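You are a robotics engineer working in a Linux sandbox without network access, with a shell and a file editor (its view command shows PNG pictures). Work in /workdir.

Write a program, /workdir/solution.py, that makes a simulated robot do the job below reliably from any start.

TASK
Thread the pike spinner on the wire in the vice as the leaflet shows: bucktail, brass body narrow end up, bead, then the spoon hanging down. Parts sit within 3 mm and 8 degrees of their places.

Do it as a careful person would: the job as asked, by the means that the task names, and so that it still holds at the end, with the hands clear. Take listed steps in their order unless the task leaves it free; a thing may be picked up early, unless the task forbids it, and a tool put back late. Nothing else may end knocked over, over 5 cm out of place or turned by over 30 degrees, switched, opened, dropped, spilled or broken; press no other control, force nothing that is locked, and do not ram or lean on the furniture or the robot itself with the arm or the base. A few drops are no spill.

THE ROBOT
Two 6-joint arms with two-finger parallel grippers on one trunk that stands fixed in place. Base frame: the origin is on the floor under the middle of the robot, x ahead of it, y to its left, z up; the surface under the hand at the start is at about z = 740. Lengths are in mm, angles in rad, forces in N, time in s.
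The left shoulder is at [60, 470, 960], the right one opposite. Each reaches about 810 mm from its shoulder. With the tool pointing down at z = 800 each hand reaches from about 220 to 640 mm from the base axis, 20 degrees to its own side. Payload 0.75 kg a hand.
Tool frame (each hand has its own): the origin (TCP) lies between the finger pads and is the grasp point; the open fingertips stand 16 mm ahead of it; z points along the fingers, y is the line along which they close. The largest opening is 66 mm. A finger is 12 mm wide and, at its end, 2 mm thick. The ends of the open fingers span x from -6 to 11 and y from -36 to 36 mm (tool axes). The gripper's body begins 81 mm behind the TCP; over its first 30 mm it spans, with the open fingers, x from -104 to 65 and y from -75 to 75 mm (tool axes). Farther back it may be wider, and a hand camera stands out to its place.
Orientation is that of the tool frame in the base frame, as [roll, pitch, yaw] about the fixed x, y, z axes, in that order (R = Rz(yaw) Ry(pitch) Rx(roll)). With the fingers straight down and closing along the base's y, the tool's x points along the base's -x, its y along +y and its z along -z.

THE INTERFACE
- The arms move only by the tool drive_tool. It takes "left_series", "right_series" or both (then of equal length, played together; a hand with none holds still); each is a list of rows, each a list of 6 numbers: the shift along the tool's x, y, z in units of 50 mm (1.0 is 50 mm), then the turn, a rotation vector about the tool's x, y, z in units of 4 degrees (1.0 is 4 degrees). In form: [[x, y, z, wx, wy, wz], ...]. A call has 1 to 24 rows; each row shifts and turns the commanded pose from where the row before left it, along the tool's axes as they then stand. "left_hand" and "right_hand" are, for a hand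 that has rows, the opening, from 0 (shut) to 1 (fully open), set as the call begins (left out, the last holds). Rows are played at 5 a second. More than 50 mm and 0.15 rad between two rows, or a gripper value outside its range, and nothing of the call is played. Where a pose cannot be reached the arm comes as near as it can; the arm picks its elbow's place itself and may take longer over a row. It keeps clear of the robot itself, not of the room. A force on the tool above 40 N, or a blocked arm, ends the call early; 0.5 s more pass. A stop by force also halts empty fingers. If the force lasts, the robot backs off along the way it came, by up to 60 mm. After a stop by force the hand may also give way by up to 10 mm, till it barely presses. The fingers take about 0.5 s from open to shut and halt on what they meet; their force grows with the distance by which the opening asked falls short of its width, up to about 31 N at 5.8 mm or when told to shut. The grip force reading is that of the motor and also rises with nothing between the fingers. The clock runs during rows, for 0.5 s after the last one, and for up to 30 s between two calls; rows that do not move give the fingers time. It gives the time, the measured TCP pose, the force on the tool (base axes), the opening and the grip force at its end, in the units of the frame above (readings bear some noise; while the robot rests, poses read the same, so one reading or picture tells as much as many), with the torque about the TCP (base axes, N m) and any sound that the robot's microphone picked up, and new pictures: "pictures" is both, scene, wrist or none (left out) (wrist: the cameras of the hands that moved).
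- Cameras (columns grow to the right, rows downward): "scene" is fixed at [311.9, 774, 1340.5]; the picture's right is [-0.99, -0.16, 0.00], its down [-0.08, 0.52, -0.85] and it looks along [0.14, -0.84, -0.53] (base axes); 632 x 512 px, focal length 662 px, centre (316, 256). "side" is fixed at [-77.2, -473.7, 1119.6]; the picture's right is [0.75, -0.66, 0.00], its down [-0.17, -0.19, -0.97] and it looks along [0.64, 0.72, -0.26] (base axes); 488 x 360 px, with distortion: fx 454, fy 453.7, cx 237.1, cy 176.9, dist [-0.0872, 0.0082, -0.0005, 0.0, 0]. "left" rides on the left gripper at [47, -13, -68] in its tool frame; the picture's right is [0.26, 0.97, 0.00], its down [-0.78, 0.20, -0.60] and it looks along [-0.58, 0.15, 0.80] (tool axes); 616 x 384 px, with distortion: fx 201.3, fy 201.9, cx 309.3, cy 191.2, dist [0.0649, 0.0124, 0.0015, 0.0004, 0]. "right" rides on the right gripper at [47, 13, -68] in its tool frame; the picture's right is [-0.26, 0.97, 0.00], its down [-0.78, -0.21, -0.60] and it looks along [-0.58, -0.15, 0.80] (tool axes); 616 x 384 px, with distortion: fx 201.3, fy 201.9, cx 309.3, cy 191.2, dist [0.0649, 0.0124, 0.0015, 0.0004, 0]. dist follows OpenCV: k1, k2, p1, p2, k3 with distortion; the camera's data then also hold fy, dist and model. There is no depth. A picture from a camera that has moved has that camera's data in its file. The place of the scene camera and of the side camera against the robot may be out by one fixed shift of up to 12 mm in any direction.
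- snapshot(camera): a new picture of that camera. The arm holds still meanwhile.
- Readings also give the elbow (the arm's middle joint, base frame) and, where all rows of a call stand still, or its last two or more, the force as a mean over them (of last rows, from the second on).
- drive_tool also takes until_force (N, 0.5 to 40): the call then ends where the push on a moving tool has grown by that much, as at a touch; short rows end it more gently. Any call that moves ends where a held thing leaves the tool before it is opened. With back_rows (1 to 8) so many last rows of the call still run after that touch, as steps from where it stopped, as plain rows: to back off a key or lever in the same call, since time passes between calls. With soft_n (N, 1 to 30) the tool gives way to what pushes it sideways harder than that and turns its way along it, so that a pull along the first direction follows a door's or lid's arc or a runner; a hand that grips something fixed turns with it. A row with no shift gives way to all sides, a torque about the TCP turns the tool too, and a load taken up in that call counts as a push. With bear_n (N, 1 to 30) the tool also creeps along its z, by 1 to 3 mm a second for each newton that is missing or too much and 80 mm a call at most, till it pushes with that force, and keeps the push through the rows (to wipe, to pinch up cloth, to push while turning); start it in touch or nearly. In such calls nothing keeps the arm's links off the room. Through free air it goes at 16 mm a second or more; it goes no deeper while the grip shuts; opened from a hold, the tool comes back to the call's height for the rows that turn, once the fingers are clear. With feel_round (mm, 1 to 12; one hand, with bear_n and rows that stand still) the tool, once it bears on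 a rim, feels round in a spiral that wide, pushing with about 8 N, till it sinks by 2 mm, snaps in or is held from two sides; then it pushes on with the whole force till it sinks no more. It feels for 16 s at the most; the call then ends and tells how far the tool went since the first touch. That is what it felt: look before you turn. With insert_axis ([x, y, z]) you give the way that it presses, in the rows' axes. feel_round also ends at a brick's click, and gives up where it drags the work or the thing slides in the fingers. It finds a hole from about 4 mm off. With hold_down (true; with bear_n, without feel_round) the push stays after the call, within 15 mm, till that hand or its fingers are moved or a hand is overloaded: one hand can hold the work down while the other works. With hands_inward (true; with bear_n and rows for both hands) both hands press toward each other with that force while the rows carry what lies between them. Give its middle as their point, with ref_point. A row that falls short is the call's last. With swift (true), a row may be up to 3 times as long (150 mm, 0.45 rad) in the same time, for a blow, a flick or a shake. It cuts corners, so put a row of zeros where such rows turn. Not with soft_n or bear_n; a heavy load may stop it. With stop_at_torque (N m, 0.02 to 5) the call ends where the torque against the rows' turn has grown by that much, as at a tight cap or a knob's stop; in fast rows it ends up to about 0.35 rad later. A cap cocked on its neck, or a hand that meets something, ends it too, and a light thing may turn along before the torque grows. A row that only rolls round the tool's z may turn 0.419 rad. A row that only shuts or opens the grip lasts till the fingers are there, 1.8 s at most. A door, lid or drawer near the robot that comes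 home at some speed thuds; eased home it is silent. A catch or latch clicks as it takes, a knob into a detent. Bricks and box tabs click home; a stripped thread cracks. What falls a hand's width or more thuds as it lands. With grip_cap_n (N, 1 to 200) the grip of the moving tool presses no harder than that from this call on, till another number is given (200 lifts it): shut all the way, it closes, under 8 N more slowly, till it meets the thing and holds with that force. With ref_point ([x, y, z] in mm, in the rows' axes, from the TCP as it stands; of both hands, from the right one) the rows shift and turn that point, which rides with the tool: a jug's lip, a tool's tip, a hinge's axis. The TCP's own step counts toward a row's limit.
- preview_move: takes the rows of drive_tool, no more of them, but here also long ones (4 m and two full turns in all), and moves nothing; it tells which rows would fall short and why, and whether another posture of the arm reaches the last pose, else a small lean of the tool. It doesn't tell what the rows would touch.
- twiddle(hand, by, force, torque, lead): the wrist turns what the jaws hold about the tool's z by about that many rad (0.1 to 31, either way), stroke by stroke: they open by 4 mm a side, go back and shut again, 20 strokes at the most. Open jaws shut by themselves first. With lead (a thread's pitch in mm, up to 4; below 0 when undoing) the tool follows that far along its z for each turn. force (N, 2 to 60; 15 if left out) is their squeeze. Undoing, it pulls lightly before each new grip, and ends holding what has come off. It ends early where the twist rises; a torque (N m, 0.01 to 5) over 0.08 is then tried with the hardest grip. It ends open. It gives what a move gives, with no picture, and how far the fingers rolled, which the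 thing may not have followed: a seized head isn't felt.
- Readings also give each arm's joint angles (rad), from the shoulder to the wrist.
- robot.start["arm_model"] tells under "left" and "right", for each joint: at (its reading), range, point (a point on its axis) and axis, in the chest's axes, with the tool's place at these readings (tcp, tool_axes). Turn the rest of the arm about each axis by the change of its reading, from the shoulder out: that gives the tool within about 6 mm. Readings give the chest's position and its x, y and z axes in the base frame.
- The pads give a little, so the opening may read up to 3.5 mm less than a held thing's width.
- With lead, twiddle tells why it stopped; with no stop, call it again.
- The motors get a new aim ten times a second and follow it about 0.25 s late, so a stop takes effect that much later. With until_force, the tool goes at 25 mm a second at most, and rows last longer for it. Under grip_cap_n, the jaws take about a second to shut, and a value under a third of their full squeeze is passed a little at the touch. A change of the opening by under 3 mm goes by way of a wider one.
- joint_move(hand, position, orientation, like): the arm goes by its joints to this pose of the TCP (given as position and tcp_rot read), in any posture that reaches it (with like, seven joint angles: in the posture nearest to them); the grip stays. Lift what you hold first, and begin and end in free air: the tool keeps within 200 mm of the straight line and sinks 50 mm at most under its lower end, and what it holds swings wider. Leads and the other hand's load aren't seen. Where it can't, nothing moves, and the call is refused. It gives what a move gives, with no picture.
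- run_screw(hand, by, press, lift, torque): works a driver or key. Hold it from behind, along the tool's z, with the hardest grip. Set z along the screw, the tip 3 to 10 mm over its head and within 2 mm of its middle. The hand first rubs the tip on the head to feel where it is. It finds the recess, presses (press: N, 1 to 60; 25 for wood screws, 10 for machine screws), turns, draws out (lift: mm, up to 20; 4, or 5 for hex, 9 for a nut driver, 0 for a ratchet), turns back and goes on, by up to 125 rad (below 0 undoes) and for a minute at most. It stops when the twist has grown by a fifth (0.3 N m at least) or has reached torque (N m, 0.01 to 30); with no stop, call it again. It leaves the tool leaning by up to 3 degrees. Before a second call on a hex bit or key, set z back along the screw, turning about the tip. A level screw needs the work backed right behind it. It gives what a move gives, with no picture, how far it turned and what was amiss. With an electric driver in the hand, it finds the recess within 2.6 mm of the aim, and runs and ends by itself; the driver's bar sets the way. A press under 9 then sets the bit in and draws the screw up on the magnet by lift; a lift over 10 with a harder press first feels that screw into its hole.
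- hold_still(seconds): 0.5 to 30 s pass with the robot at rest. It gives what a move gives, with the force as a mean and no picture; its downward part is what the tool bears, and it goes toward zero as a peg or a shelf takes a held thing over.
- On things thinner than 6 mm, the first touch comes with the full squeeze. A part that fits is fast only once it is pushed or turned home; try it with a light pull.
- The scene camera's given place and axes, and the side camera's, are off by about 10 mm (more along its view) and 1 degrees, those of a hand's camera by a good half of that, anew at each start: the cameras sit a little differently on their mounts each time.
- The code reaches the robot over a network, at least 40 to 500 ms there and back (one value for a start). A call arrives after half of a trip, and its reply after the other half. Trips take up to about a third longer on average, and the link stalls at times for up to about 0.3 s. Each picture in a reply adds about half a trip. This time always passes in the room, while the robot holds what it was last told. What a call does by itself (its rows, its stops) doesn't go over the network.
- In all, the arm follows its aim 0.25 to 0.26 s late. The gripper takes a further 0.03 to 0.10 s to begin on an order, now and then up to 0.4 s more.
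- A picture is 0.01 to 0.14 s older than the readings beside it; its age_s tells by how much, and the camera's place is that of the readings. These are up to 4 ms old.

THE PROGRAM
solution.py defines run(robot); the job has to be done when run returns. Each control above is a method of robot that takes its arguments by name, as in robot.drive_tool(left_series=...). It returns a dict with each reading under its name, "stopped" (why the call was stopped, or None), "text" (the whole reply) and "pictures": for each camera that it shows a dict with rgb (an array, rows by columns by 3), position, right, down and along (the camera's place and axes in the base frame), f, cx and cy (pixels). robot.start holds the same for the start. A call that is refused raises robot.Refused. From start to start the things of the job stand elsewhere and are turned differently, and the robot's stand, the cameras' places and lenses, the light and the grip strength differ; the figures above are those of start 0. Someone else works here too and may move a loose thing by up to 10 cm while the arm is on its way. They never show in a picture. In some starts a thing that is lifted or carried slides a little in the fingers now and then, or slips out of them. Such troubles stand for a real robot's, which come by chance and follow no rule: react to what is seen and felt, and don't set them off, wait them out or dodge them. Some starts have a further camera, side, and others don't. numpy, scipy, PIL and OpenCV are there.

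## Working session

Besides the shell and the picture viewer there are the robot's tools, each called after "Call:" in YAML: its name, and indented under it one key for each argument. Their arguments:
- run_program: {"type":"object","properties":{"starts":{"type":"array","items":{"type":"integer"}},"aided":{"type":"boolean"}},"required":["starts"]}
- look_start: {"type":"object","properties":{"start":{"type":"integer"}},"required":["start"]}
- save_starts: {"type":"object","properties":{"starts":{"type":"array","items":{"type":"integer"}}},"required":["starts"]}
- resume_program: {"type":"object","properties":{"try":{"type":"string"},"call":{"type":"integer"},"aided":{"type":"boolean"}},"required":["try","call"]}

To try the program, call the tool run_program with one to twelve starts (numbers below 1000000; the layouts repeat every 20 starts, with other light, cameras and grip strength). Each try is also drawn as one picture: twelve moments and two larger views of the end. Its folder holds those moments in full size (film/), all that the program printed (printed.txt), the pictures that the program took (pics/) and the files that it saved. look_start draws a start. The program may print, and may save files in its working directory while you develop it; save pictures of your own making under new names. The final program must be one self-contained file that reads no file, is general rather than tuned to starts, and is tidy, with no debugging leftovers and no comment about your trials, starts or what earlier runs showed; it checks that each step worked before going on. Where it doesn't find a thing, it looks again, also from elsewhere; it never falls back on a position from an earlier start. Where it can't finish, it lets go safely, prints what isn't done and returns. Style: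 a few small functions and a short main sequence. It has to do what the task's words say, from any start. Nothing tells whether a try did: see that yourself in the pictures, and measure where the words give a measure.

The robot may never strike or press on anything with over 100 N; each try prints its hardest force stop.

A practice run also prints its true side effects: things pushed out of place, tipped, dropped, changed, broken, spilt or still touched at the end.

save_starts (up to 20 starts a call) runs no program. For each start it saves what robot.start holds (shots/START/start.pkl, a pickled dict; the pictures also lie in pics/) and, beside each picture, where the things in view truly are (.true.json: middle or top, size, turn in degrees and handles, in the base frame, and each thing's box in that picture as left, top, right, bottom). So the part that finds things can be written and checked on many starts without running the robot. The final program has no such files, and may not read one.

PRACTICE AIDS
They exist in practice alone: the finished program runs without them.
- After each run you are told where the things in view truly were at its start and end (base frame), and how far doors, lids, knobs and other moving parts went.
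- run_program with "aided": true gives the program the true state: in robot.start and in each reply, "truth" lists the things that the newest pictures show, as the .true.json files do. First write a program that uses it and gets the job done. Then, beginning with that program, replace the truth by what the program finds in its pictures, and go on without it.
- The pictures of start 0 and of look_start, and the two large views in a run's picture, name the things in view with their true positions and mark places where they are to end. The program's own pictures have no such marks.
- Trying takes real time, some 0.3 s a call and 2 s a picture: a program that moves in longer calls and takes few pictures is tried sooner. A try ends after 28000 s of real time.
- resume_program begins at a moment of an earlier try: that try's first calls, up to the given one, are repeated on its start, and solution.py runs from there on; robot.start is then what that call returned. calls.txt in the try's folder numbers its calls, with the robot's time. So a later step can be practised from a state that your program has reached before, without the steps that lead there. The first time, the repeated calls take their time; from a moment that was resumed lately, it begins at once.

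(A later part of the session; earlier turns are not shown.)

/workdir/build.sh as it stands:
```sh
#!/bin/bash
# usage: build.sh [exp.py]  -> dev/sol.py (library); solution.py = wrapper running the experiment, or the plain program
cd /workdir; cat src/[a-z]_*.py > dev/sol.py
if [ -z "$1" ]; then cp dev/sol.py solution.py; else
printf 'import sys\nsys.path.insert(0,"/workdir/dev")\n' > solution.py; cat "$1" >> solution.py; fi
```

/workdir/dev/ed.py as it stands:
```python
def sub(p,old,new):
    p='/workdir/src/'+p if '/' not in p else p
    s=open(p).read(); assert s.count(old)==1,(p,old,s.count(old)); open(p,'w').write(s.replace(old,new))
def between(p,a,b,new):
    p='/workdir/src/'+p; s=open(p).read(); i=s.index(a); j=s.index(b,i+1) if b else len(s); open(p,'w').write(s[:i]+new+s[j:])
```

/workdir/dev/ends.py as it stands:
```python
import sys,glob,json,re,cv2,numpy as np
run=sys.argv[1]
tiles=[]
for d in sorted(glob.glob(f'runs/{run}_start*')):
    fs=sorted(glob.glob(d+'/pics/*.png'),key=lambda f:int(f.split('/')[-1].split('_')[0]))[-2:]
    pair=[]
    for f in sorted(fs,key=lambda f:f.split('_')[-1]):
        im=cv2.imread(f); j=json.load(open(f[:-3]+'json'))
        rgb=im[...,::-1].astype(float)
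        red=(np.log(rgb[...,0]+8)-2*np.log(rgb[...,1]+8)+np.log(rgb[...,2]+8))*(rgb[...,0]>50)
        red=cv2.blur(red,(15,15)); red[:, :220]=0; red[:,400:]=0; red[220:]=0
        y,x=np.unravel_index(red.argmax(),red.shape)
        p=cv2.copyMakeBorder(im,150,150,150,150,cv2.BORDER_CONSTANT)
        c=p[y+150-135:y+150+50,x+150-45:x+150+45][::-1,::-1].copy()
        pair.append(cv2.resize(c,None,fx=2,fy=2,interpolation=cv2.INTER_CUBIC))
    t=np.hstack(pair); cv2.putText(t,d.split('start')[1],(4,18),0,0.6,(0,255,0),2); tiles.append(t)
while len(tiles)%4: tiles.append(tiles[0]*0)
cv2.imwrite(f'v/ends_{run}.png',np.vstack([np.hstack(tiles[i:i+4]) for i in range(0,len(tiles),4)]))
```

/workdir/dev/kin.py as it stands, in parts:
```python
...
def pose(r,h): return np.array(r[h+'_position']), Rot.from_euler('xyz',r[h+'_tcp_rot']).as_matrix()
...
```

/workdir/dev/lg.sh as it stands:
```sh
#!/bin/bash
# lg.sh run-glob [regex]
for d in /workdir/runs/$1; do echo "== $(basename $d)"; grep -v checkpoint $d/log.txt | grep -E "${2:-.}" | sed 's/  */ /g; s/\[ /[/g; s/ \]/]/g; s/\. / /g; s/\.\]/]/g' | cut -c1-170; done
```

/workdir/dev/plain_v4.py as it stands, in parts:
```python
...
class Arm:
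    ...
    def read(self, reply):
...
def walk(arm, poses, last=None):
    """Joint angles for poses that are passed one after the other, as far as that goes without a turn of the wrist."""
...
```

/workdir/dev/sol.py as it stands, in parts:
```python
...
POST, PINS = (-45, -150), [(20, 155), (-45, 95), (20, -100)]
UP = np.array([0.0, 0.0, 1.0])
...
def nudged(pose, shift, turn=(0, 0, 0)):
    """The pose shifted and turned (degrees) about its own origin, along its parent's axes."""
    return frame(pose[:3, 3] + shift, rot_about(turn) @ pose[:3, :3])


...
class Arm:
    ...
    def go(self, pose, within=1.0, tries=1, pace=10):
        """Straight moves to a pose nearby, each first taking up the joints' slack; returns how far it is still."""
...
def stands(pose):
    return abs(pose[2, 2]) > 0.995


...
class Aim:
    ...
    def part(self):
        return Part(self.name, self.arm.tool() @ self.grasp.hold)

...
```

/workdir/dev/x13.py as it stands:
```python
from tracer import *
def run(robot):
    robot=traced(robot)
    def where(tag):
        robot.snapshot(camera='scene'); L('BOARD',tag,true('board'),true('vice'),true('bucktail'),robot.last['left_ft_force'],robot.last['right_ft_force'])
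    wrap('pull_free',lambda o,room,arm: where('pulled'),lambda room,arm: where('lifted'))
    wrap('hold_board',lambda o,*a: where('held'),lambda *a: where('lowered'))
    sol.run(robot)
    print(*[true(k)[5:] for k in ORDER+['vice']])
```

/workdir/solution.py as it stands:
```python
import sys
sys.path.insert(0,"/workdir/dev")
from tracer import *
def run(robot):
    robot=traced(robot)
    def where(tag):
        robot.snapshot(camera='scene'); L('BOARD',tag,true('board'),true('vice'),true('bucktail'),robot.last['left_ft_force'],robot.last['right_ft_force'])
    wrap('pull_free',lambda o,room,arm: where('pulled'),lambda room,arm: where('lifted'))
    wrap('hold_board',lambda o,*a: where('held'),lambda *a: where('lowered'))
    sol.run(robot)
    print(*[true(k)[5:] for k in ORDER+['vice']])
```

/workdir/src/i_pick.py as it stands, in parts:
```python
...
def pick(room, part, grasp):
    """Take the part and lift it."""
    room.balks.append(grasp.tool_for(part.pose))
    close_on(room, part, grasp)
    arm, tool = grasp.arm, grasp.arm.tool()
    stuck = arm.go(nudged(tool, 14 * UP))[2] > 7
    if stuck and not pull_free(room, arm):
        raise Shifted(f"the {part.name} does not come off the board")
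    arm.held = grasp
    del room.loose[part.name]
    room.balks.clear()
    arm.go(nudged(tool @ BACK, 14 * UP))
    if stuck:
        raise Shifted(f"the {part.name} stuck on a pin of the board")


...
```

```bash
cd /workdir/dev && python - <<'E'
from ed import *
sub('i_pick.py','''    stuck = arm.go(nudged(tool, 14 * UP))[2] > 7
''','''    on_pin = stands(part.pose) and np.linalg.norm(part.pose[:2, 3] - PINS, axis=1).min() < 7
    stuck = (on_pin and len(room.balks) < 2) or arm.go(nudged(tool, 14 * UP))[2] > 7
''')
sub('i_pick.py','''    """Take the part and lift it."""''','''    """Take the part and lift it; if it stands on a pin or does not come, the board is held down for that."""''')
E
cd .. && ./build.sh dev/x13.py && python -c "import solution"; grep -h "match bucktail" runs/059_start{275,295,315}/log.txt | cut -c1-100
```

```text
49 match bucktail 3 0.87 [-43.   95.8 771.2] [ 19.   0. -19.] true [-43.  96. 771.] y-89 t0
144 match bucktail 3 0.86 [ -63.8 -132.3  770.1] [-39.   0.  39.] true [ -70. -126.  770.] y-149 t0
49 match bucktail 3 0.84 [-41.2  95.3 770.1] [ 60.   0. -60.] true [-43.  96. 771.] y-89 t0
138 match bucktail 3 0.92 [ -70.8 -126.4  770.5] [ 20.   0. -20.] true [ -73. -123.  770.] y-6 t0
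49 match bucktail 3 0.88 [-41.   96.1 770.7] [-78.   0.  78.] true [-43.  96. 771.] y-89 t0
140 match bucktail 3 0.9 [ -68.7 -126.   769.9] [ 14.   0. -14.] true [ -73. -123.  770.] y-39 t0
```

Call:
run_program:
  starts: [275,295,315,235]
  aided: true

```text
start 275: the program ran to its end; ended at 721 s after 392 calls; force stops 0; side effects: none; picture: runs/060_start275/film.png
truly, at the start (base frame, mm): yellow bucktail middle [477.0, 146.0, 771.0], turned -89.0 degrees; brass spinner body middle [443.0, 246.0, 764.0], turned 17.0 degrees; red bead middle [416.0, 29.0, 757.0], turned 115.0 degrees; spinner spoon middle [549.0, 133.0, 758.0], turned -157.0 degrees; spinner vice middle [520.0, 50.0, 846.0], turned -90.0 degrees; spinner board middle [520.0, 50.0, 779.0], turned -90.0 degrees
truly, at the end (base frame, mm): yellow bucktail middle [518.0, 53.0, 832.0], turned 10.0 degrees; brass spinner body middle [518.0, 54.0, 866.0], turned -132.0 degrees; red bead middle [517.0, 53.0, 887.0], turned 164.0 degrees; spinner spoon middle [517.0, 49.0, 880.0], turned -87.0 degrees
82 Trying again: the bucktail stuck on a pin of the board.
390 The spinner is threaded.
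[ -2.   3. 832.] y10 t0 [ -2.   4. 866.] y-132 t0 [ -3.   3. 887.] y164 t0 [ -3.  -1. 880.] y-87 t8 [ -2.   3. 846.] y-90 t0

start 295: the program ran to its end; ended at 764 s after 409 calls; force stops 0; side effects: none; picture: runs/060_start295/film.png
truly, at the start (base frame, mm): yellow bucktail middle [477.0, 146.0, 771.0], turned -89.0 degrees; brass spinner body middle [443.0, 246.0, 764.0], turned 17.0 degrees; red bead middle [416.0, 29.0, 757.0], turned 115.0 degrees; spinner spoon middle [549.0, 133.0, 758.0], turned -157.0 degrees; spinner vice middle [520.0, 50.0, 846.0], turned -90.0 degrees; spinner board middle [520.0, 50.0, 779.0], turned -90.0 degrees; pike spinner leaflet middle [766.0, 79.0, 873.0], turned -87.0 degrees
truly, at the end (base frame, mm): yellow bucktail middle [519.0, 52.0, 832.0], turned -58.0 degrees; brass spinner body middle [519.0, 51.0, 866.0], turned 88.0 degrees; red bead middle [519.0, 51.0, 887.0], turned 155.0 degrees; spinner spoon middle [520.0, 47.0, 880.0], turned -89.0 degrees
81 Trying again: the bucktail stuck on a pin of the board.
407 The spinner is threaded.
[ -1.   2. 832.] y-58 t0 [ -1.   1. 866.] y88 t0 [ -1.   1. 887.] y155 t0 [  0.  -3. 880.] y-89 t7 [ -1.   1. 846.] y-90 t0

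start 315: the program ran to its end; ended at 778 s after 433 calls; force stops 0; side effects: none; picture: runs/060_start315/film.png
truly, at the start (base frame, mm): yellow bucktail middle [477.0, 146.0, 771.0], turned -89.0 degrees; brass spinner body middle [443.0, 246.0, 764.0], turned 17.0 degrees; red bead middle [416.0, 29.0, 757.0], turned 115.0 degrees; spinner spoon middle [549.0, 133.0, 758.0], turned -157.0 degrees; spinner vice middle [520.0, 50.0, 846.0], turned -90.0 degrees; spinner board middle [520.0, 50.0, 779.0], turned -90.0 degrees; pike spinner leaflet middle [766.0, 79.0, 873.0], turned -87.0 degrees
truly, at the end (base frame, mm): yellow bucktail middle [520.0, 50.0, 832.0], turned -76.0 degrees; brass spinner body middle [520.0, 50.0, 866.0], turned 141.0 degrees; red bead middle [520.0, 50.0, 887.0], turned 130.0 degrees; spinner spoon middle [520.0, 47.0, 880.0], turned -89.0 degrees
78 Trying again: the bucktail stuck on a pin of the board.
266 Trying again: the bead is not where it was.
430 The spinner is threaded.
[  0.   0. 832.] y-76 t0 [  0.   0. 866.] y141 t0 [  0.   0. 887.] y130 t0 [  0.  -3. 880.] y-89 t8 [  0.   1. 846.] y-90 t0

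start 235: the program ran to its end; ended at 775 s after 416 calls; force stops 0; side effects: none; picture: runs/060_start235/film.png
truly, at the start (base frame, mm): yellow bucktail middle [477.0, 146.0, 771.0], turned -89.0 degrees; brass spinner body middle [443.0, 246.0, 764.0], turned 17.0 degrees; red bead middle [416.0, 29.0, 757.0], turned 115.0 degrees; spinner spoon middle [549.0, 133.0, 758.0], turned -157.0 degrees; spinner vice middle [520.0, 50.0, 846.0], turned -90.0 degrees; spinner board middle [520.0, 50.0, 779.0], turned -90.0 degrees
truly, at the end (base frame, mm): yellow bucktail middle [521.0, 50.0, 832.0], turned 25.0 degrees; brass spinner body middle [520.0, 51.0, 866.0], turned -42.0 degrees; red bead middle [521.0, 51.0, 887.0], turned 153.0 degrees; spinner spoon middle [521.0, 46.0, 880.0], turned -90.0 degrees
80 Trying again: the bucktail stuck on a pin of the board.
414 The spinner is threaded.
[  1.   0. 832.] y25 t0 [  0.   1. 866.] y-42 t0 [  1.   1. 887.] y153 t0 [  1.  -4. 880.] y-90 t7 [  1.   1. 846.] y-90 t0
```

```bash
cd /workdir && ./build.sh && wc -l solution.py && awk 'length>120' solution.py; python -c "import solution"; grep -nE "open\(|pickle|truth|sys\." solution.py; python - <<'E'
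import ast,re
s=open('/workdir/solution.py').read(); t=ast.parse(s)
names=[n.name for n in ast.walk(t) if isinstance(n,(ast.FunctionDef,ast.ClassDef))]+[x.id for n in t.body if isinstance(n,ast.Assign) for a in n.targets for x in ast.walk(a) if isinstance(x,ast.Name)]
print('unused',[n for n in names if len(re.findall(r'\b'+n+r'\b',s))<2])
E
rm -rf __pycache__; cp solution.py dev/plain_v5.py; diff dev/plain_v4.py solution.py | grep -c '^[<>]'
```

```text
1821 solution.py
unused ['run']
96
```

Call:
run_program:
  starts: [320,321,322,323,324,325,326,327,328,329,330,331]

```text
start 320: the program ran to its end; ended at 841 s after 392 calls; force stops 0; side effects: none; picture: runs/061_start320/film.png
truly, at the start (base frame, mm): yellow bucktail middle [379.0, 71.0, 760.0], turned -82.0 degrees; brass spinner body middle [423.0, -58.0, 764.0], turned 108.0 degrees; red bead middle [569.0, 209.0, 757.0], turned 145.0 degrees; spinner spoon middle [436.0, -15.0, 758.0], turned 155.0 degrees; spinner vice middle [520.0, 50.0, 846.0], turned -90.0 degrees; spinner board middle [520.0, 50.0, 779.0], turned -90.0 degrees
truly, at the end (base frame, mm): yellow bucktail middle [521.0, 49.0, 832.0], turned -27.0 degrees; brass spinner body middle [521.0, 50.0, 866.0], turned 158.0 degrees; red bead middle [521.0, 50.0, 887.0], turned 94.0 degrees; spinner spoon middle [521.0, 45.0, 880.0], turned -88.0 degrees
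Trying again: the spoon does not sit in the fingers as it should.
The spinner is threaded.

start 321: the program ran to its end; ended at 852 s after 466 calls; force stops 0; side effects: none; picture: runs/061_start321/film.png
truly, at the start (base frame, mm): yellow bucktail middle [556.0, 71.0, 770.0], turned 35.0 degrees; brass spinner body middle [512.0, 268.0, 764.0], turned 98.0 degrees; red bead middle [495.0, -107.0, 747.0], turned -162.0 degrees; spinner spoon middle [464.0, -44.0, 758.0], turned -137.0 degrees; spinner vice middle [520.0, 150.0, 846.0], turned -90.0 degrees; spinner board middle [520.0, 150.0, 779.0], turned -90.0 degrees
truly, at the end (base frame, mm): yellow bucktail middle [520.0, 151.0, 832.0], turned -42.0 degrees; brass spinner body middle [520.0, 151.0, 866.0], turned 102.0 degrees; red bead middle [520.0, 151.0, 887.0], turned 177.0 degrees; spinner spoon middle [521.0, 146.0, 880.0], turned -90.0 degrees; spinner vice middle [520.0, 151.0, 846.0], turned -90.0 degrees
Trying again: the left hand stopped: stopped in row 9 (left hand): the held thing left the tool; the commanded pose is now the measured one.
The spinner is threaded.

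start 322: the program ran to its end; ended at 601 s after 334 calls; force stops 0; side effects: none; picture: runs/061_start322/film.png
truly, at the start (base frame, mm): yellow bucktail middle [564.0, 146.0, 770.0], turned 33.0 degrees; brass spinner body middle [552.0, -152.0, 764.0], turned -128.0 degrees; red bead middle [461.0, 198.0, 757.0], turned -76.0 degrees; spinner spoon middle [438.0, -109.0, 758.0], turned 32.0 degrees; spinner vice middle [520.0, 50.0, 846.0], turned -90.0 degrees; spinner board middle [520.0, 50.0, 779.0], turned -90.0 degrees; pike spinner leaflet middle [768.0, 72.0, 873.0], turned -91.0 degrees
truly, at the end (base frame, mm): yellow bucktail middle [520.0, 49.0, 832.0], turned 64.0 degrees; brass spinner body middle [520.0, 50.0, 866.0], turned -171.0 degrees; red bead middle [520.0, 50.0, 887.0], turned -129.0 degrees; spinner spoon middle [521.0, 45.0, 880.0], turned -91.0 degrees
The spinner is threaded.

start 323: the program ran to its end; ended at 546 s after 300 calls; force stops 0; side effects: none; picture: runs/061_start323/film.png
truly, at the start (base frame, mm): yellow bucktail middle [429.0, -101.0, 770.0], turned 26.0 degrees; brass spinner body middle [430.0, -150.0, 764.0], turned -8.0 degrees; red bead middle [611.0, 155.0, 757.0], turned -137.0 degrees; spinner spoon middle [378.0, -58.0, 744.0], turned 147.0 degrees; spinner vice middle [520.0, -50.0, 846.0], turned -90.0 degrees; spinner board middle [520.0, -50.0, 779.0], turned -90.0 degrees
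truly, at the end (base frame, mm): yellow bucktail middle [520.0, -51.0, 832.0], turned 111.0 degrees; brass spinner body middle [519.0, -50.0, 866.0], turned 97.0 degrees; red bead middle [520.0, -51.0, 887.0], turned -122.0 degrees; spinner spoon middle [520.0, -54.0, 880.0], turned -88.0 degrees
The spinner is threaded.

start 324: the program ran to its end; ended at 967 s after 454 calls; force stops 0; side effects: none; picture: runs/061_start324/film.png
truly, at the start (base frame, mm): yellow bucktail middle [532.0, 301.0, 760.0], turned 135.0 degrees; brass spinner body middle [621.0, 72.0, 764.0], turned 40.0 degrees; red bead middle [457.0, -153.0, 757.0], turned 59.0 degrees; spinner spoon middle [447.0, 88.0, 758.0], turned -71.0 degrees; spinner vice middle [520.0, 50.0, 846.0], turned -90.0 degrees; spinner board middle [520.0, 50.0, 779.0], turned -90.0 degrees
truly, at the end (base frame, mm): yellow bucktail middle [521.0, 50.0, 832.0], turned 157.0 degrees; brass spinner body middle [520.0, 50.0, 866.0], turned 25.0 degrees; red bead middle [521.0, 50.0, 887.0], turned 0.0 degrees; spinner spoon middle [521.0, 46.0, 880.0], turned -87.0 degrees
Trying again: the bead does not go on the wire.
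Trying again: the left hand stopped: stopped in row 1 (left hand): the held thing left the tool; the commanded pose is now the measured one.
The spinner is threaded.

start 325: the program ran to its end; ended at 788 s after 396 calls; force stops 0; side effects: none; picture: runs/061_start325/film.png
truly, at the start (base frame, mm): yellow bucktail middle [522.0, 154.0, 770.0], turned -144.0 degrees; brass spinner body middle [533.0, -286.0, 747.0], turned 23.0 degrees; red bead middle [543.0, -201.0, 757.0], turned -83.0 degrees; spinner spoon middle [367.0, -38.0, 744.0], turned 27.0 degrees; spinner vice middle [520.0, -50.0, 846.0], turned -90.0 degrees; spinner board middle [520.0, -50.0, 779.0], turned -90.0 degrees; pike spinner leaflet middle [771.0, -68.0, 873.0], turned -95.0 degrees
truly, at the end (base frame, mm): yellow bucktail middle [520.0, -50.0, 832.0], turned 159.0 degrees; brass spinner body middle [520.0, -50.0, 866.0], turned 91.0 degrees; red bead middle [520.0, -49.0, 887.0], turned -94.0 degrees; spinner spoon middle [520.0, -54.0, 880.0], turned -91.0 degrees
The spinner is threaded.

start 326: the program ran to its end; ended at 681 s after 294 calls; force stops 0; side effects: none; picture: runs/061_start326/film.png
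truly, at the start (base frame, mm): yellow bucktail middle [422.0, 239.0, 770.0], turned -6.0 degrees; brass spinner body middle [420.0, 331.0, 764.0], turned 60.0 degrees; red bead middle [383.0, -41.0, 747.0], turned 105.0 degrees; spinner spoon middle [590.0, 213.0, 758.0], turned 137.0 degrees; spinner vice middle [520.0, 150.0, 846.0], turned -90.0 degrees; spinner board middle [520.0, 150.0, 779.0], turned -90.0 degrees; pike spinner leaflet middle [771.0, 164.0, 873.0], turned -84.0 degrees
truly, at the end (base frame, mm): yellow bucktail middle [520.0, 151.0, 832.0], turned -155.0 degrees; brass spinner body middle [519.0, 151.0, 866.0], turned 21.0 degrees; red bead middle [520.0, 151.0, 887.0], turned 158.0 degrees; spinner spoon middle [519.0, 146.0, 880.0], turned -90.0 degrees; spinner vice middle [520.0, 150.0, 846.0], turned -90.0 degrees
The spinner is threaded.

start 327: the program ran to its end; ended at 882 s after 493 calls; force stops 0; side effects: none; picture: runs/061_start327/film.png
truly, at the start (base frame, mm): yellow bucktail middle [496.0, 305.0, 770.0], turned -56.0 degrees; brass spinner body middle [536.0, -30.0, 764.0], turned 12.0 degrees; red bead middle [437.0, 274.0, 757.0], turned 16.0 degrees; spinner spoon middle [453.0, -112.0, 744.0], turned -148.0 degrees; spinner vice middle [520.0, 150.0, 846.0], turned -90.0 degrees; spinner board middle [520.0, 150.0, 779.0], turned -90.0 degrees
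truly, at the end (base frame, mm): yellow bucktail middle [520.0, 152.0, 832.0], turned -47.0 degrees; brass spinner body middle [520.0, 151.0, 866.0], turned -116.0 degrees; red bead middle [520.0, 152.0, 887.0], turned -125.0 degrees; spinner spoon middle [520.0, 147.0, 880.0], turned -90.0 degrees; spinner vice middle [520.0, 151.0, 846.0], turned -90.0 degrees
Trying again: the bead does not go on the wire.
The spinner is threaded.

start 328: the program ran to its end; ended at 704 s after 326 calls; force stops 0; side effects: none; picture: runs/061_start328/film.png
truly, at the start (base frame, mm): yellow bucktail middle [430.0, 169.0, 760.0], turned 176.0 degrees; brass spinner body middle [558.0, 202.0, 764.0], turned 40.0 degrees; red bead middle [432.0, -74.0, 747.0], turned -84.0 degrees; spinner spoon middle [630.0, 275.0, 758.0], turned 73.0 degrees; spinner vice middle [570.0, 100.0, 846.0], turned -90.0 degrees; spinner board middle [570.0, 100.0, 779.0], turned -90.0 degrees
truly, at the end (base frame, mm): yellow bucktail middle [569.0, 100.0, 832.0], turned 110.0 degrees; brass spinner body middle [570.0, 100.0, 866.0], turned 2.0 degrees; red bead middle [570.0, 100.0, 887.0], turned -82.0 degrees; spinner spoon middle [570.0, 95.0, 880.0], turned -90.0 degrees
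The spinner is threaded.

start 329: the program ran to its end; ended at 626 s after 301 calls; force stops 0; side effects: none; picture: runs/061_start329/film.png
truly, at the start (base frame, mm): yellow bucktail middle [414.0, -24.0, 770.0], turned -162.0 degrees; brass spinner body middle [498.0, -107.0, 764.0], turned -136.0 degrees; red bead middle [401.0, -69.0, 747.0], turned 80.0 degrees; spinner spoon middle [471.0, 191.0, 758.0], turned -125.0 degrees; spinner vice middle [520.0, 50.0, 846.0], turned -90.0 degrees; spinner board middle [520.0, 50.0, 779.0], turned -90.0 degrees
truly, at the end (base frame, mm): yellow bucktail middle [519.0, 49.0, 832.0], turned -133.0 degrees; brass spinner body middle [519.0, 49.0, 866.0], turned 155.0 degrees; red bead middle [519.0, 49.0, 887.0], turned 122.0 degrees; spinner spoon middle [519.0, 46.0, 880.0], turned -88.0 degrees
The spinner is threaded.

start 330: the program ran to its end; ended at 708 s after 357 calls; force stops 0; side effects: none; picture: runs/061_start330/film.png
truly, at the start (base frame, mm): yellow bucktail middle [423.0, -34.0, 770.0], turned 1.0 degrees; brass spinner body middle [668.0, 159.0, 747.0], turned -99.0 degrees; red bead middle [547.0, 281.0, 747.0], turned 64.0 degrees; spinner spoon middle [437.0, 9.0, 758.0], turned 152.0 degrees; spinner vice middle [520.0, 50.0, 846.0], turned -90.0 degrees; spinner board middle [520.0, 50.0, 779.0], turned -90.0 degrees
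truly, at the end (base frame, mm): yellow bucktail middle [519.0, 49.0, 832.0], turned 51.0 degrees; brass spinner body middle [520.0, 49.0, 866.0], turned -60.0 degrees; red bead middle [520.0, 50.0, 887.0], turned 57.0 degrees; spinner spoon middle [520.0, 45.0, 880.0], turned -88.0 degrees
The spinner is threaded.

start 331: the program ran to its end; ended at 805 s after 375 calls; force stops 0; side effects: none; picture: runs/061_start331/film.png
truly, at the start (base frame, mm): yellow bucktail middle [375.0, 52.0, 760.0], turned -35.0 degrees; brass spinner body middle [425.0, 222.0, 764.0], turned 113.0 degrees; red bead middle [428.0, 76.0, 757.0], turned -122.0 degrees; spinner spoon middle [376.0, -35.0, 744.0], turned 111.0 degrees; spinner vice middle [520.0, 150.0, 846.0], turned -90.0 degrees; spinner board middle [520.0, 150.0, 779.0], turned -90.0 degrees; pike spinner leaflet middle [774.0, 159.0, 873.0], turned -92.0 degrees
truly, at the end (base frame, mm): yellow bucktail middle [520.0, 151.0, 832.0], turned -53.0 degrees; brass spinner body middle [520.0, 151.0, 866.0], turned 96.0 degrees; red bead middle [520.0, 151.0, 887.0], turned -120.0 degrees; spinner spoon middle [520.0, 147.0, 880.0], turned -88.0 degrees; spinner vice middle [520.0, 150.0, 846.0], turned -90.0 degrees
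The spinner is threaded.
```

Call:
run_program:
  starts: [332,333,334,335,336,337,338,339,340,345,347,350]

```text
start 332: the program ran to its end; ended at 602 s after 339 calls; force stops 0; side effects: none; picture: runs/062_start332/film.png
truly, at the start (base frame, mm): yellow bucktail middle [377.0, -17.0, 760.0], turned -71.0 degrees; brass spinner body middle [486.0, 105.0, 764.0], turned 155.0 degrees; red bead middle [425.0, -91.0, 757.0], turned -97.0 degrees; spinner spoon middle [455.0, 57.0, 758.0], turned 131.0 degrees; spinner vice middle [520.0, -50.0, 846.0], turned -90.0 degrees; spinner board middle [520.0, -50.0, 779.0], turned -90.0 degrees
truly, at the end (base frame, mm): yellow bucktail middle [519.0, -50.0, 832.0], turned -13.0 degrees; brass spinner body middle [519.0, -50.0, 866.0], turned -157.0 degrees; red bead middle [520.0, -50.0, 887.0], turned -56.0 degrees; spinner spoon middle [520.0, -54.0, 880.0], turned -90.0 degrees
The spinner is threaded.

start 333: the program ran to its end; ended at 601 s after 290 calls; force stops 0; side effects: none; picture: runs/062_start333/film.png
truly, at the start (base frame, mm): yellow bucktail middle [514.0, -72.0, 770.0], turned 14.0 degrees; brass spinner body middle [541.0, 218.0, 754.0], turned -138.0 degrees; red bead middle [452.0, 23.0, 747.0], turned -11.0 degrees; spinner spoon middle [488.0, -251.0, 744.0], turned 59.0 degrees; spinner vice middle [570.0, 0.0, 846.0], turned -90.0 degrees; spinner board middle [570.0, 0.0, 779.0], turned -90.0 degrees
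truly, at the end (base frame, mm): yellow bucktail middle [569.0, -1.0, 832.0], turned 80.0 degrees; brass spinner body middle [569.0, 0.0, 866.0], turned -92.0 degrees; red bead middle [570.0, 0.0, 887.0], turned -69.0 degrees; spinner spoon middle [569.0, -4.0, 880.0], turned -94.0 degrees
The spinner is threaded.

start 334: the program ran to its end; ended at 666 s after 340 calls; force stops 0; side effects: none; picture: runs/062_start334/film.png
truly, at the start (base frame, mm): yellow bucktail middle [501.0, 201.0, 770.0], turned -64.0 degrees; brass spinner body middle [375.0, 78.0, 754.0], turned -81.0 degrees; red bead middle [610.0, 60.0, 757.0], turned 5.0 degrees; spinner spoon middle [416.0, 28.0, 750.0], turned -178.0 degrees; spinner vice middle [520.0, 50.0, 846.0], turned -90.0 degrees; spinner board middle [520.0, 50.0, 779.0], turned -90.0 degrees
truly, at the end (base frame, mm): yellow bucktail middle [521.0, 51.0, 832.0], turned -173.0 degrees; brass spinner body middle [520.0, 50.0, 866.0], turned -61.0 degrees; red bead middle [520.0, 51.0, 887.0], turned 2.0 degrees; spinner spoon middle [520.0, 47.0, 880.0], turned -92.0 degrees
The spinner is threaded.

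start 335: the program ran to its end; ended at 856 s after 438 calls; force stops 0; side effects: none; picture: runs/062_start335/film.png
truly, at the start (base frame, mm): yellow bucktail middle [477.0, 146.0, 771.0], turned -89.0 degrees; brass spinner body middle [443.0, 246.0, 764.0], turned 17.0 degrees; red bead middle [416.0, 29.0, 757.0], turned 115.0 degrees; spinner spoon middle [549.0, 133.0, 758.0], turned -157.0 degrees; spinner vice middle [520.0, 50.0, 846.0], turned -90.0 degrees; spinner board middle [520.0, 50.0, 779.0], turned -90.0 degrees
truly, at the end (base frame, mm): yellow bucktail middle [519.0, 51.0, 832.0], turned -4.0 degrees; brass spinner body middle [519.0, 52.0, 866.0], turned 139.0 degrees; red bead middle [519.0, 53.0, 887.0], turned 153.0 degrees; spinner spoon middle [520.0, 48.0, 880.0], turned -91.0 degrees
Trying again: the bucktail stuck on a pin of the board.
The spinner is threaded.

start 336: the program ran to its end; ended at 637 s after 330 calls; force stops 0; side effects: none; picture: runs/062_start336/film.png
truly, at the start (base frame, mm): yellow bucktail middle [505.0, 261.0, 750.0], turned -174.0 degrees; brass spinner body middle [575.0, 116.0, 764.0], turned -12.0 degrees; red bead middle [589.0, -218.0, 747.0], turned -11.0 degrees; spinner spoon middle [457.0, -145.0, 751.0], turned -172.0 degrees; spinner vice middle [570.0, 0.0, 846.0], turned -90.0 degrees; spinner board middle [570.0, 0.0, 779.0], turned -90.0 degrees
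truly, at the end (base frame, mm): yellow bucktail middle [569.0, 0.0, 832.0], turned -24.0 degrees; brass spinner body middle [569.0, -1.0, 866.0], turned -54.0 degrees; red bead middle [571.0, 0.0, 887.0], turned -31.0 degrees; spinner spoon middle [570.0, -5.0, 880.0], turned -90.0 degrees
The spinner is threaded.

start 337: the program ran to its end; ended at 696 s after 381 calls; force stops 0; side effects: none; picture: runs/062_start337/film.png
truly, at the start (base frame, mm): yellow bucktail middle [566.0, 226.0, 770.0], turned -46.0 degrees; brass spinner body middle [560.0, 158.0, 764.0], turned 7.0 degrees; red bead middle [500.0, -21.0, 747.0], turned 70.0 degrees; spinner spoon middle [490.0, -152.0, 748.0], turned -98.0 degrees
truly, at the end (base frame, mm): yellow bucktail middle [619.0, 51.0, 832.0], turned -19.0 degrees; brass spinner body middle [620.0, 51.0, 866.0], turned -55.0 degrees; red bead middle [620.0, 51.0, 887.0], turned 13.0 degrees; spinner spoon middle [620.0, 47.0, 880.0], turned -86.0 degrees
Trying again: the right hand stopped: stopped in row 8 (right hand): the held thing left the tool; the commanded pose is now the measured one.
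The spinner is threaded.

start 338: the program ran to its end; ended at 811 s after 458 calls; force stops 0; side effects: none; picture: runs/062_start338/film.png
truly, at the start (base frame, mm): yellow bucktail middle [658.0, -175.0, 749.0], turned -74.0 degrees; brass spinner body middle [513.0, -254.0, 764.0], turned 141.0 degrees; red bead middle [500.0, 182.0, 748.0], turned -119.0 degrees; spinner spoon middle [544.0, -205.0, 758.0], turned -170.0 degrees; spinner vice middle [520.0, -50.0, 846.0], turned -90.0 degrees; spinner board middle [520.0, -50.0, 779.0], turned -90.0 degrees
truly, at the end (base frame, mm): yellow bucktail middle [521.0, -50.0, 832.0], turned 48.0 degrees; brass spinner body middle [520.0, -50.0, 866.0], turned 46.0 degrees; red bead middle [521.0, -50.0, 887.0], turned 114.0 degrees; spinner spoon middle [521.0, -54.0, 880.0], turned -87.0 degrees
Trying again: the right hand stopped: stopped in row 10 (right hand): the held thing left the tool; the commanded pose is now the measured one.
The spinner is threaded.

start 339: the program ran to its end; ended at 684 s after 297 calls; force stops 0; side effects: none; picture: runs/062_start339/film.png
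truly, at the start (base frame, mm): yellow bucktail middle [414.0, 153.0, 770.0], turned 146.0 degrees; brass spinner body middle [451.0, -58.0, 764.0], turned 53.0 degrees; red bead middle [592.0, 318.0, 757.0], turned 7.0 degrees; spinner spoon middle [387.0, -25.0, 744.0], turned -48.0 degrees; spinner vice middle [520.0, 150.0, 846.0], turned -90.0 degrees; spinner board middle [520.0, 150.0, 779.0], turned -90.0 degrees; pike spinner leaflet middle [774.0, 162.0, 873.0], turned -90.0 degrees
truly, at the end (base frame, mm): yellow bucktail middle [520.0, 151.0, 832.0], turned 98.0 degrees; brass spinner body middle [396.0, -7.0, 747.0], turned 51.0 degrees; red bead middle [592.0, 318.0, 757.0], turned 7.0 degrees; spinner spoon middle [385.0, -26.0, 744.0], turned -41.0 degrees; spinner vice middle [520.0, 150.0, 846.0], turned -90.0 degrees
Trying again: the left hand stopped: stopped in row 11 (left hand): the held thing left the tool; the commanded pose is now the measured one.
Trying again: the body lies where no hand can take it.
Trying again: the body lies where no hand can take it.
Trying again: the body lies where no hand can take it.
Trying again: the body lies where no hand can take it.
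Trying again: the body lies where no hand can take it.
Trying again: the body lies where no hand can take it.
Trying again: the body lies where no hand can take it.
Trying again: the body lies where no hand can take it.
Trying again: the body lies where no hand can take it.
Trying again: the body lies where no hand can take it.
Trying again: the body lies where no hand can take it.
Not done: threading the body, threading the bead, threading the spoon, turning the blade to the right; the body did not go on the wire.

start 340: the program ran to its end; ended at 692 s after 369 calls; force stops 0; side effects: none; picture: runs/062_start340/film.png
truly, at the start (base frame, mm): yellow bucktail middle [379.0, 71.0, 760.0], turned -82.0 degrees; brass spinner body middle [423.0, -58.0, 764.0], turned 108.0 degrees; red bead middle [569.0, 209.0, 757.0], turned 145.0 degrees; spinner spoon middle [436.0, -15.0, 758.0], turned 155.0 degrees; spinner vice middle [520.0, 50.0, 846.0], turned -90.0 degrees; spinner board middle [520.0, 50.0, 779.0], turned -90.0 degrees
truly, at the end (base frame, mm): yellow bucktail middle [519.0, 50.0, 832.0], turned -25.0 degrees; brass spinner body middle [519.0, 50.0, 866.0], turned 155.0 degrees; red bead middle [519.0, 50.0, 887.0], turned 95.0 degrees; spinner spoon middle [520.0, 46.0, 880.0], turned -91.0 degrees
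The spinner is threaded.

start 345: the program ran to its end; ended at 651 s after 356 calls; force stops 0; side effects: none; picture: runs/062_start345/film.png
truly, at the start (base frame, mm): yellow bucktail middle [522.0, 154.0, 770.0], turned -144.0 degrees; brass spinner body middle [533.0, -286.0, 747.0], turned 23.0 degrees; red bead middle [543.0, -201.0, 757.0], turned -83.0 degrees; spinner spoon middle [367.0, -38.0, 744.0], turned 27.0 degrees; spinner vice middle [520.0, -50.0, 846.0], turned -90.0 degrees; spinner board middle [520.0, -50.0, 779.0], turned -90.0 degrees
truly, at the end (base frame, mm): yellow bucktail middle [521.0, -50.0, 832.0], turned 128.0 degrees; brass spinner body middle [520.0, -50.0, 866.0], turned 92.0 degrees; red bead middle [521.0, -51.0, 887.0], turned -116.0 degrees; spinner spoon middle [522.0, -55.0, 880.0], turned -91.0 degrees
The spinner is threaded.

start 347: the program ran to its end; ended at 832 s after 429 calls; force stops 0; side effects: none; picture: runs/062_start347/film.png
truly, at the start (base frame, mm): yellow bucktail middle [496.0, 305.0, 770.0], turned -56.0 degrees; brass spinner body middle [536.0, -30.0, 764.0], turned 12.0 degrees; red bead middle [437.0, 274.0, 757.0], turned 16.0 degrees; spinner spoon middle [453.0, -112.0, 744.0], turned -148.0 degrees; spinner vice middle [520.0, 150.0, 846.0], turned -90.0 degrees; spinner board middle [520.0, 150.0, 779.0], turned -90.0 degrees; pike spinner leaflet middle [768.0, 122.0, 873.0], turned -92.0 degrees
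truly, at the end (base frame, mm): yellow bucktail middle [520.0, 151.0, 832.0], turned -47.0 degrees; brass spinner body middle [520.0, 151.0, 866.0], turned -105.0 degrees; red bead middle [521.0, 150.0, 887.0], turned -122.0 degrees; spinner spoon middle [520.0, 147.0, 880.0], turned -92.0 degrees
Trying again: the right hand stopped: stopped in row 2 (right hand): the held thing left the tool; the commanded pose is now the measured one.
The spinner is threaded.

start 350: the program ran to its end; ended at 679 s after 359 calls; force stops 0; side effects: none; picture: runs/062_start350/film.png
truly, at the start (base frame, mm): yellow bucktail middle [423.0, -34.0, 770.0], turned 1.0 degrees; brass spinner body middle [668.0, 159.0, 747.0], turned -99.0 degrees; red bead middle [547.0, 281.0, 747.0], turned 64.0 degrees; spinner spoon middle [437.0, 9.0, 758.0], turned 152.0 degrees; spinner vice middle [520.0, 50.0, 846.0], turned -90.0 degrees; spinner board middle [520.0, 50.0, 779.0], turned -90.0 degrees
truly, at the end (base frame, mm): yellow bucktail middle [519.0, 50.0, 832.0], turned 51.0 degrees; brass spinner body middle [519.0, 50.0, 866.0], turned -56.0 degrees; red bead middle [520.0, 50.0, 887.0], turned 120.0 degrees; spinner spoon middle [520.0, 46.0, 880.0], turned -94.0 degrees
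The spinner is threaded.
```

```bash
cd /workdir && python - <<'E'
s=open('dev/ends.py').read()
s=s.replace("for d in sorted(glob.glob(f'runs/{run}_start*')):","for d in sorted(sum((glob.glob(f'runs/{r}_start*') for r in sys.argv[1:]),[])):").replace("t=np.hstack(pair);","t=pair[0];").replace("%4","%8").replace("i+4","i+8").replace("len(tiles),4","len(tiles),8").replace("f'v/ends_{run}.png'","'v/ends.png'").replace("y+150-135","y+150-105")
open('dev/ends.py','w').write(s)
E
python dev/ends.py 061 062; ls runs/062_start339/pics | grep png | sed 's/.png//' | tr '\n' ' ' | cut -c 200-800; dev/lg.sh '059_start2[79]9' 'match body|pick body|relay|picked'
```

```text
_right 094_left 095_right 101_left 102_right 122_left 128_right 134_left 137_left 140_left 144_left 148_left 163_left 169_right 175_left 178_left 181_left 184_left 188_left 193_right 197_right 200_right 203_right 206_right 213_right 216_right 219_right 225_right 228_right 231_right 237_right 240_right 243_right 249_right 252_right 255_right 261_right 264_right 267_right 273_right 276_right 279_right 285_right 288_right 291_right 297_right 300_right 303_right 309_right 312_right 315_right 321_right 324_right 327_right 333_right 336_right 339_right 
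== 059_start279
63 picked w 20.4 hold [-1.96 0.05 3.98]
115 match body 3 0.88 [-65.9 -209.3 762.3] [154 0 -154] true [-69 -208 764] y53 t0
115 pick body left 0.2 hold [0.76 0 7.54] [-0.79 0 -0.62] heading -85
127 picked w 13.4 hold [0.15 0.06 7.45]
232 picked w 14.4 hold [4.27 -0.33 11.17]
296 picked w 8.2 hold [3.64 1.04 11.32]
== 059_start299
64 picked w 20.3 hold [-3.31 0.17 4.45]
119 match body 3 0.91 [-67.9 -208.6 764.5] [-82 0 82] true [-69 -208 764] y53 t0
119 pick body left 0.2 hold [0.05 0 5.54] [-0.79 0 -0.62] heading -85
132 picked w 13.4 hold [0.06 0.65 5.62]
193 picked w 14.6 hold [4.13 -0.1 10.15]
255 picked w 8.5 hold [3.96 0.52 11.11]
```

View /workdir/v/ends.png

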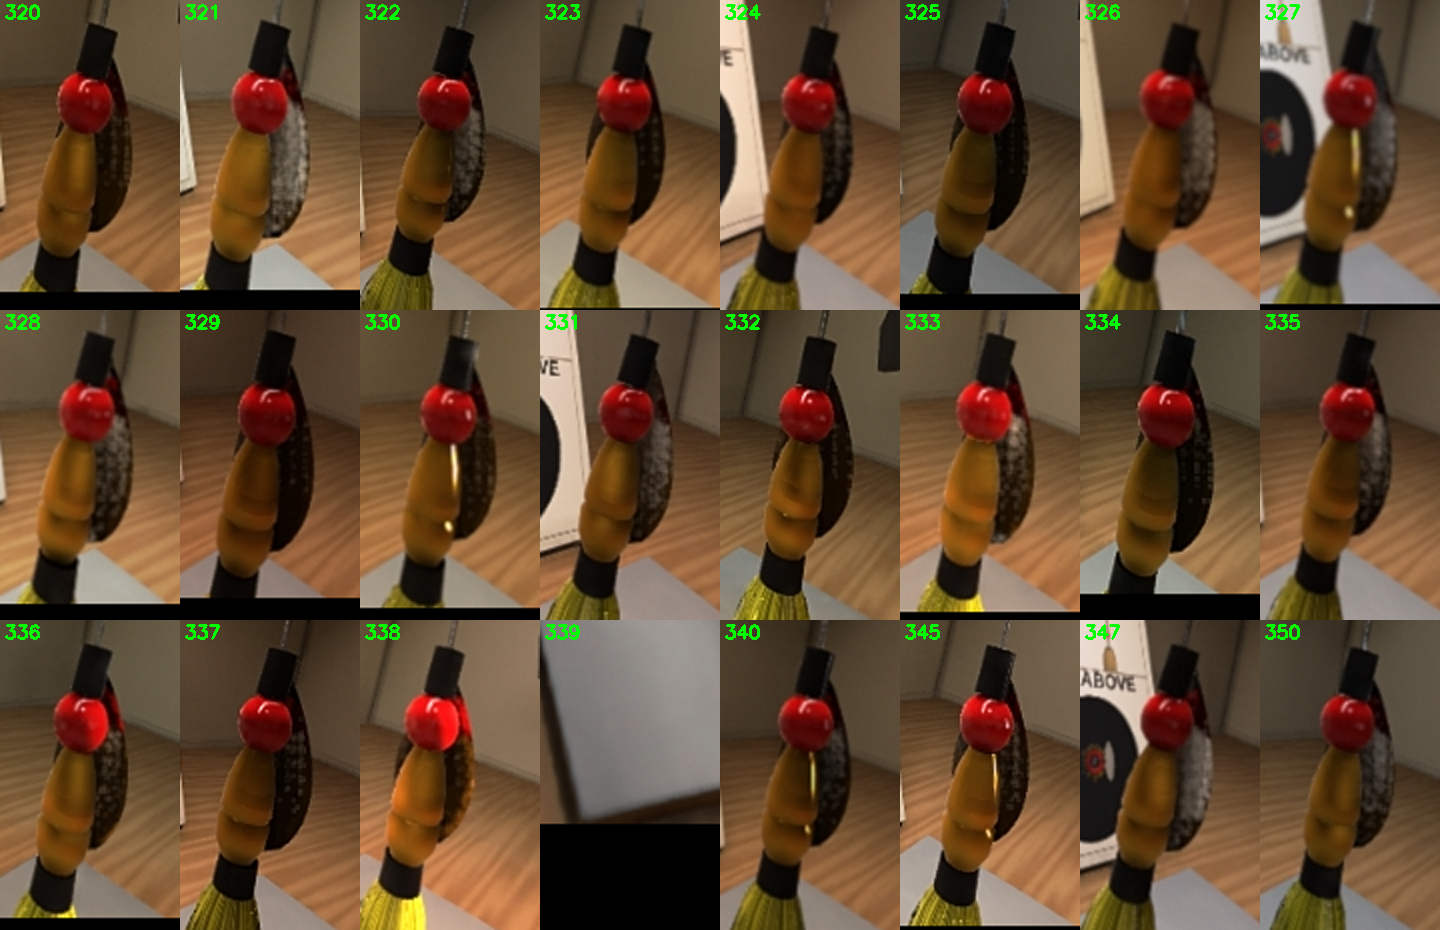

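Call:
save_starts:
  starts: [339]

```text
shots/339: start.pkl, pics/000_scene.true.json, pics/000_right.true.json, pics/000_left.true.json, pics/000_side.true.json
```

```bash
cd /workdir; ls; cmp solution.py dev/plain_v5.py && echo same; wc -l solution.py; ls src; ls -d */ | tail -20; ls tries 2>/dev/null | tail
```

```text
build.sh
dev
pics
runs
shots
solution.py
src
start0
v
same
1821 solution.py
a_base.py
b_view.py
c_arm.py
d_room.py
e_cal.py
f_part.py
g_find.py
h_plan.py
i_pick.py
j_wire.py
k_thread.py
l_turn.py
m_main.py
dev/
pics/
runs/
shots/
src/
start0/
v/
```

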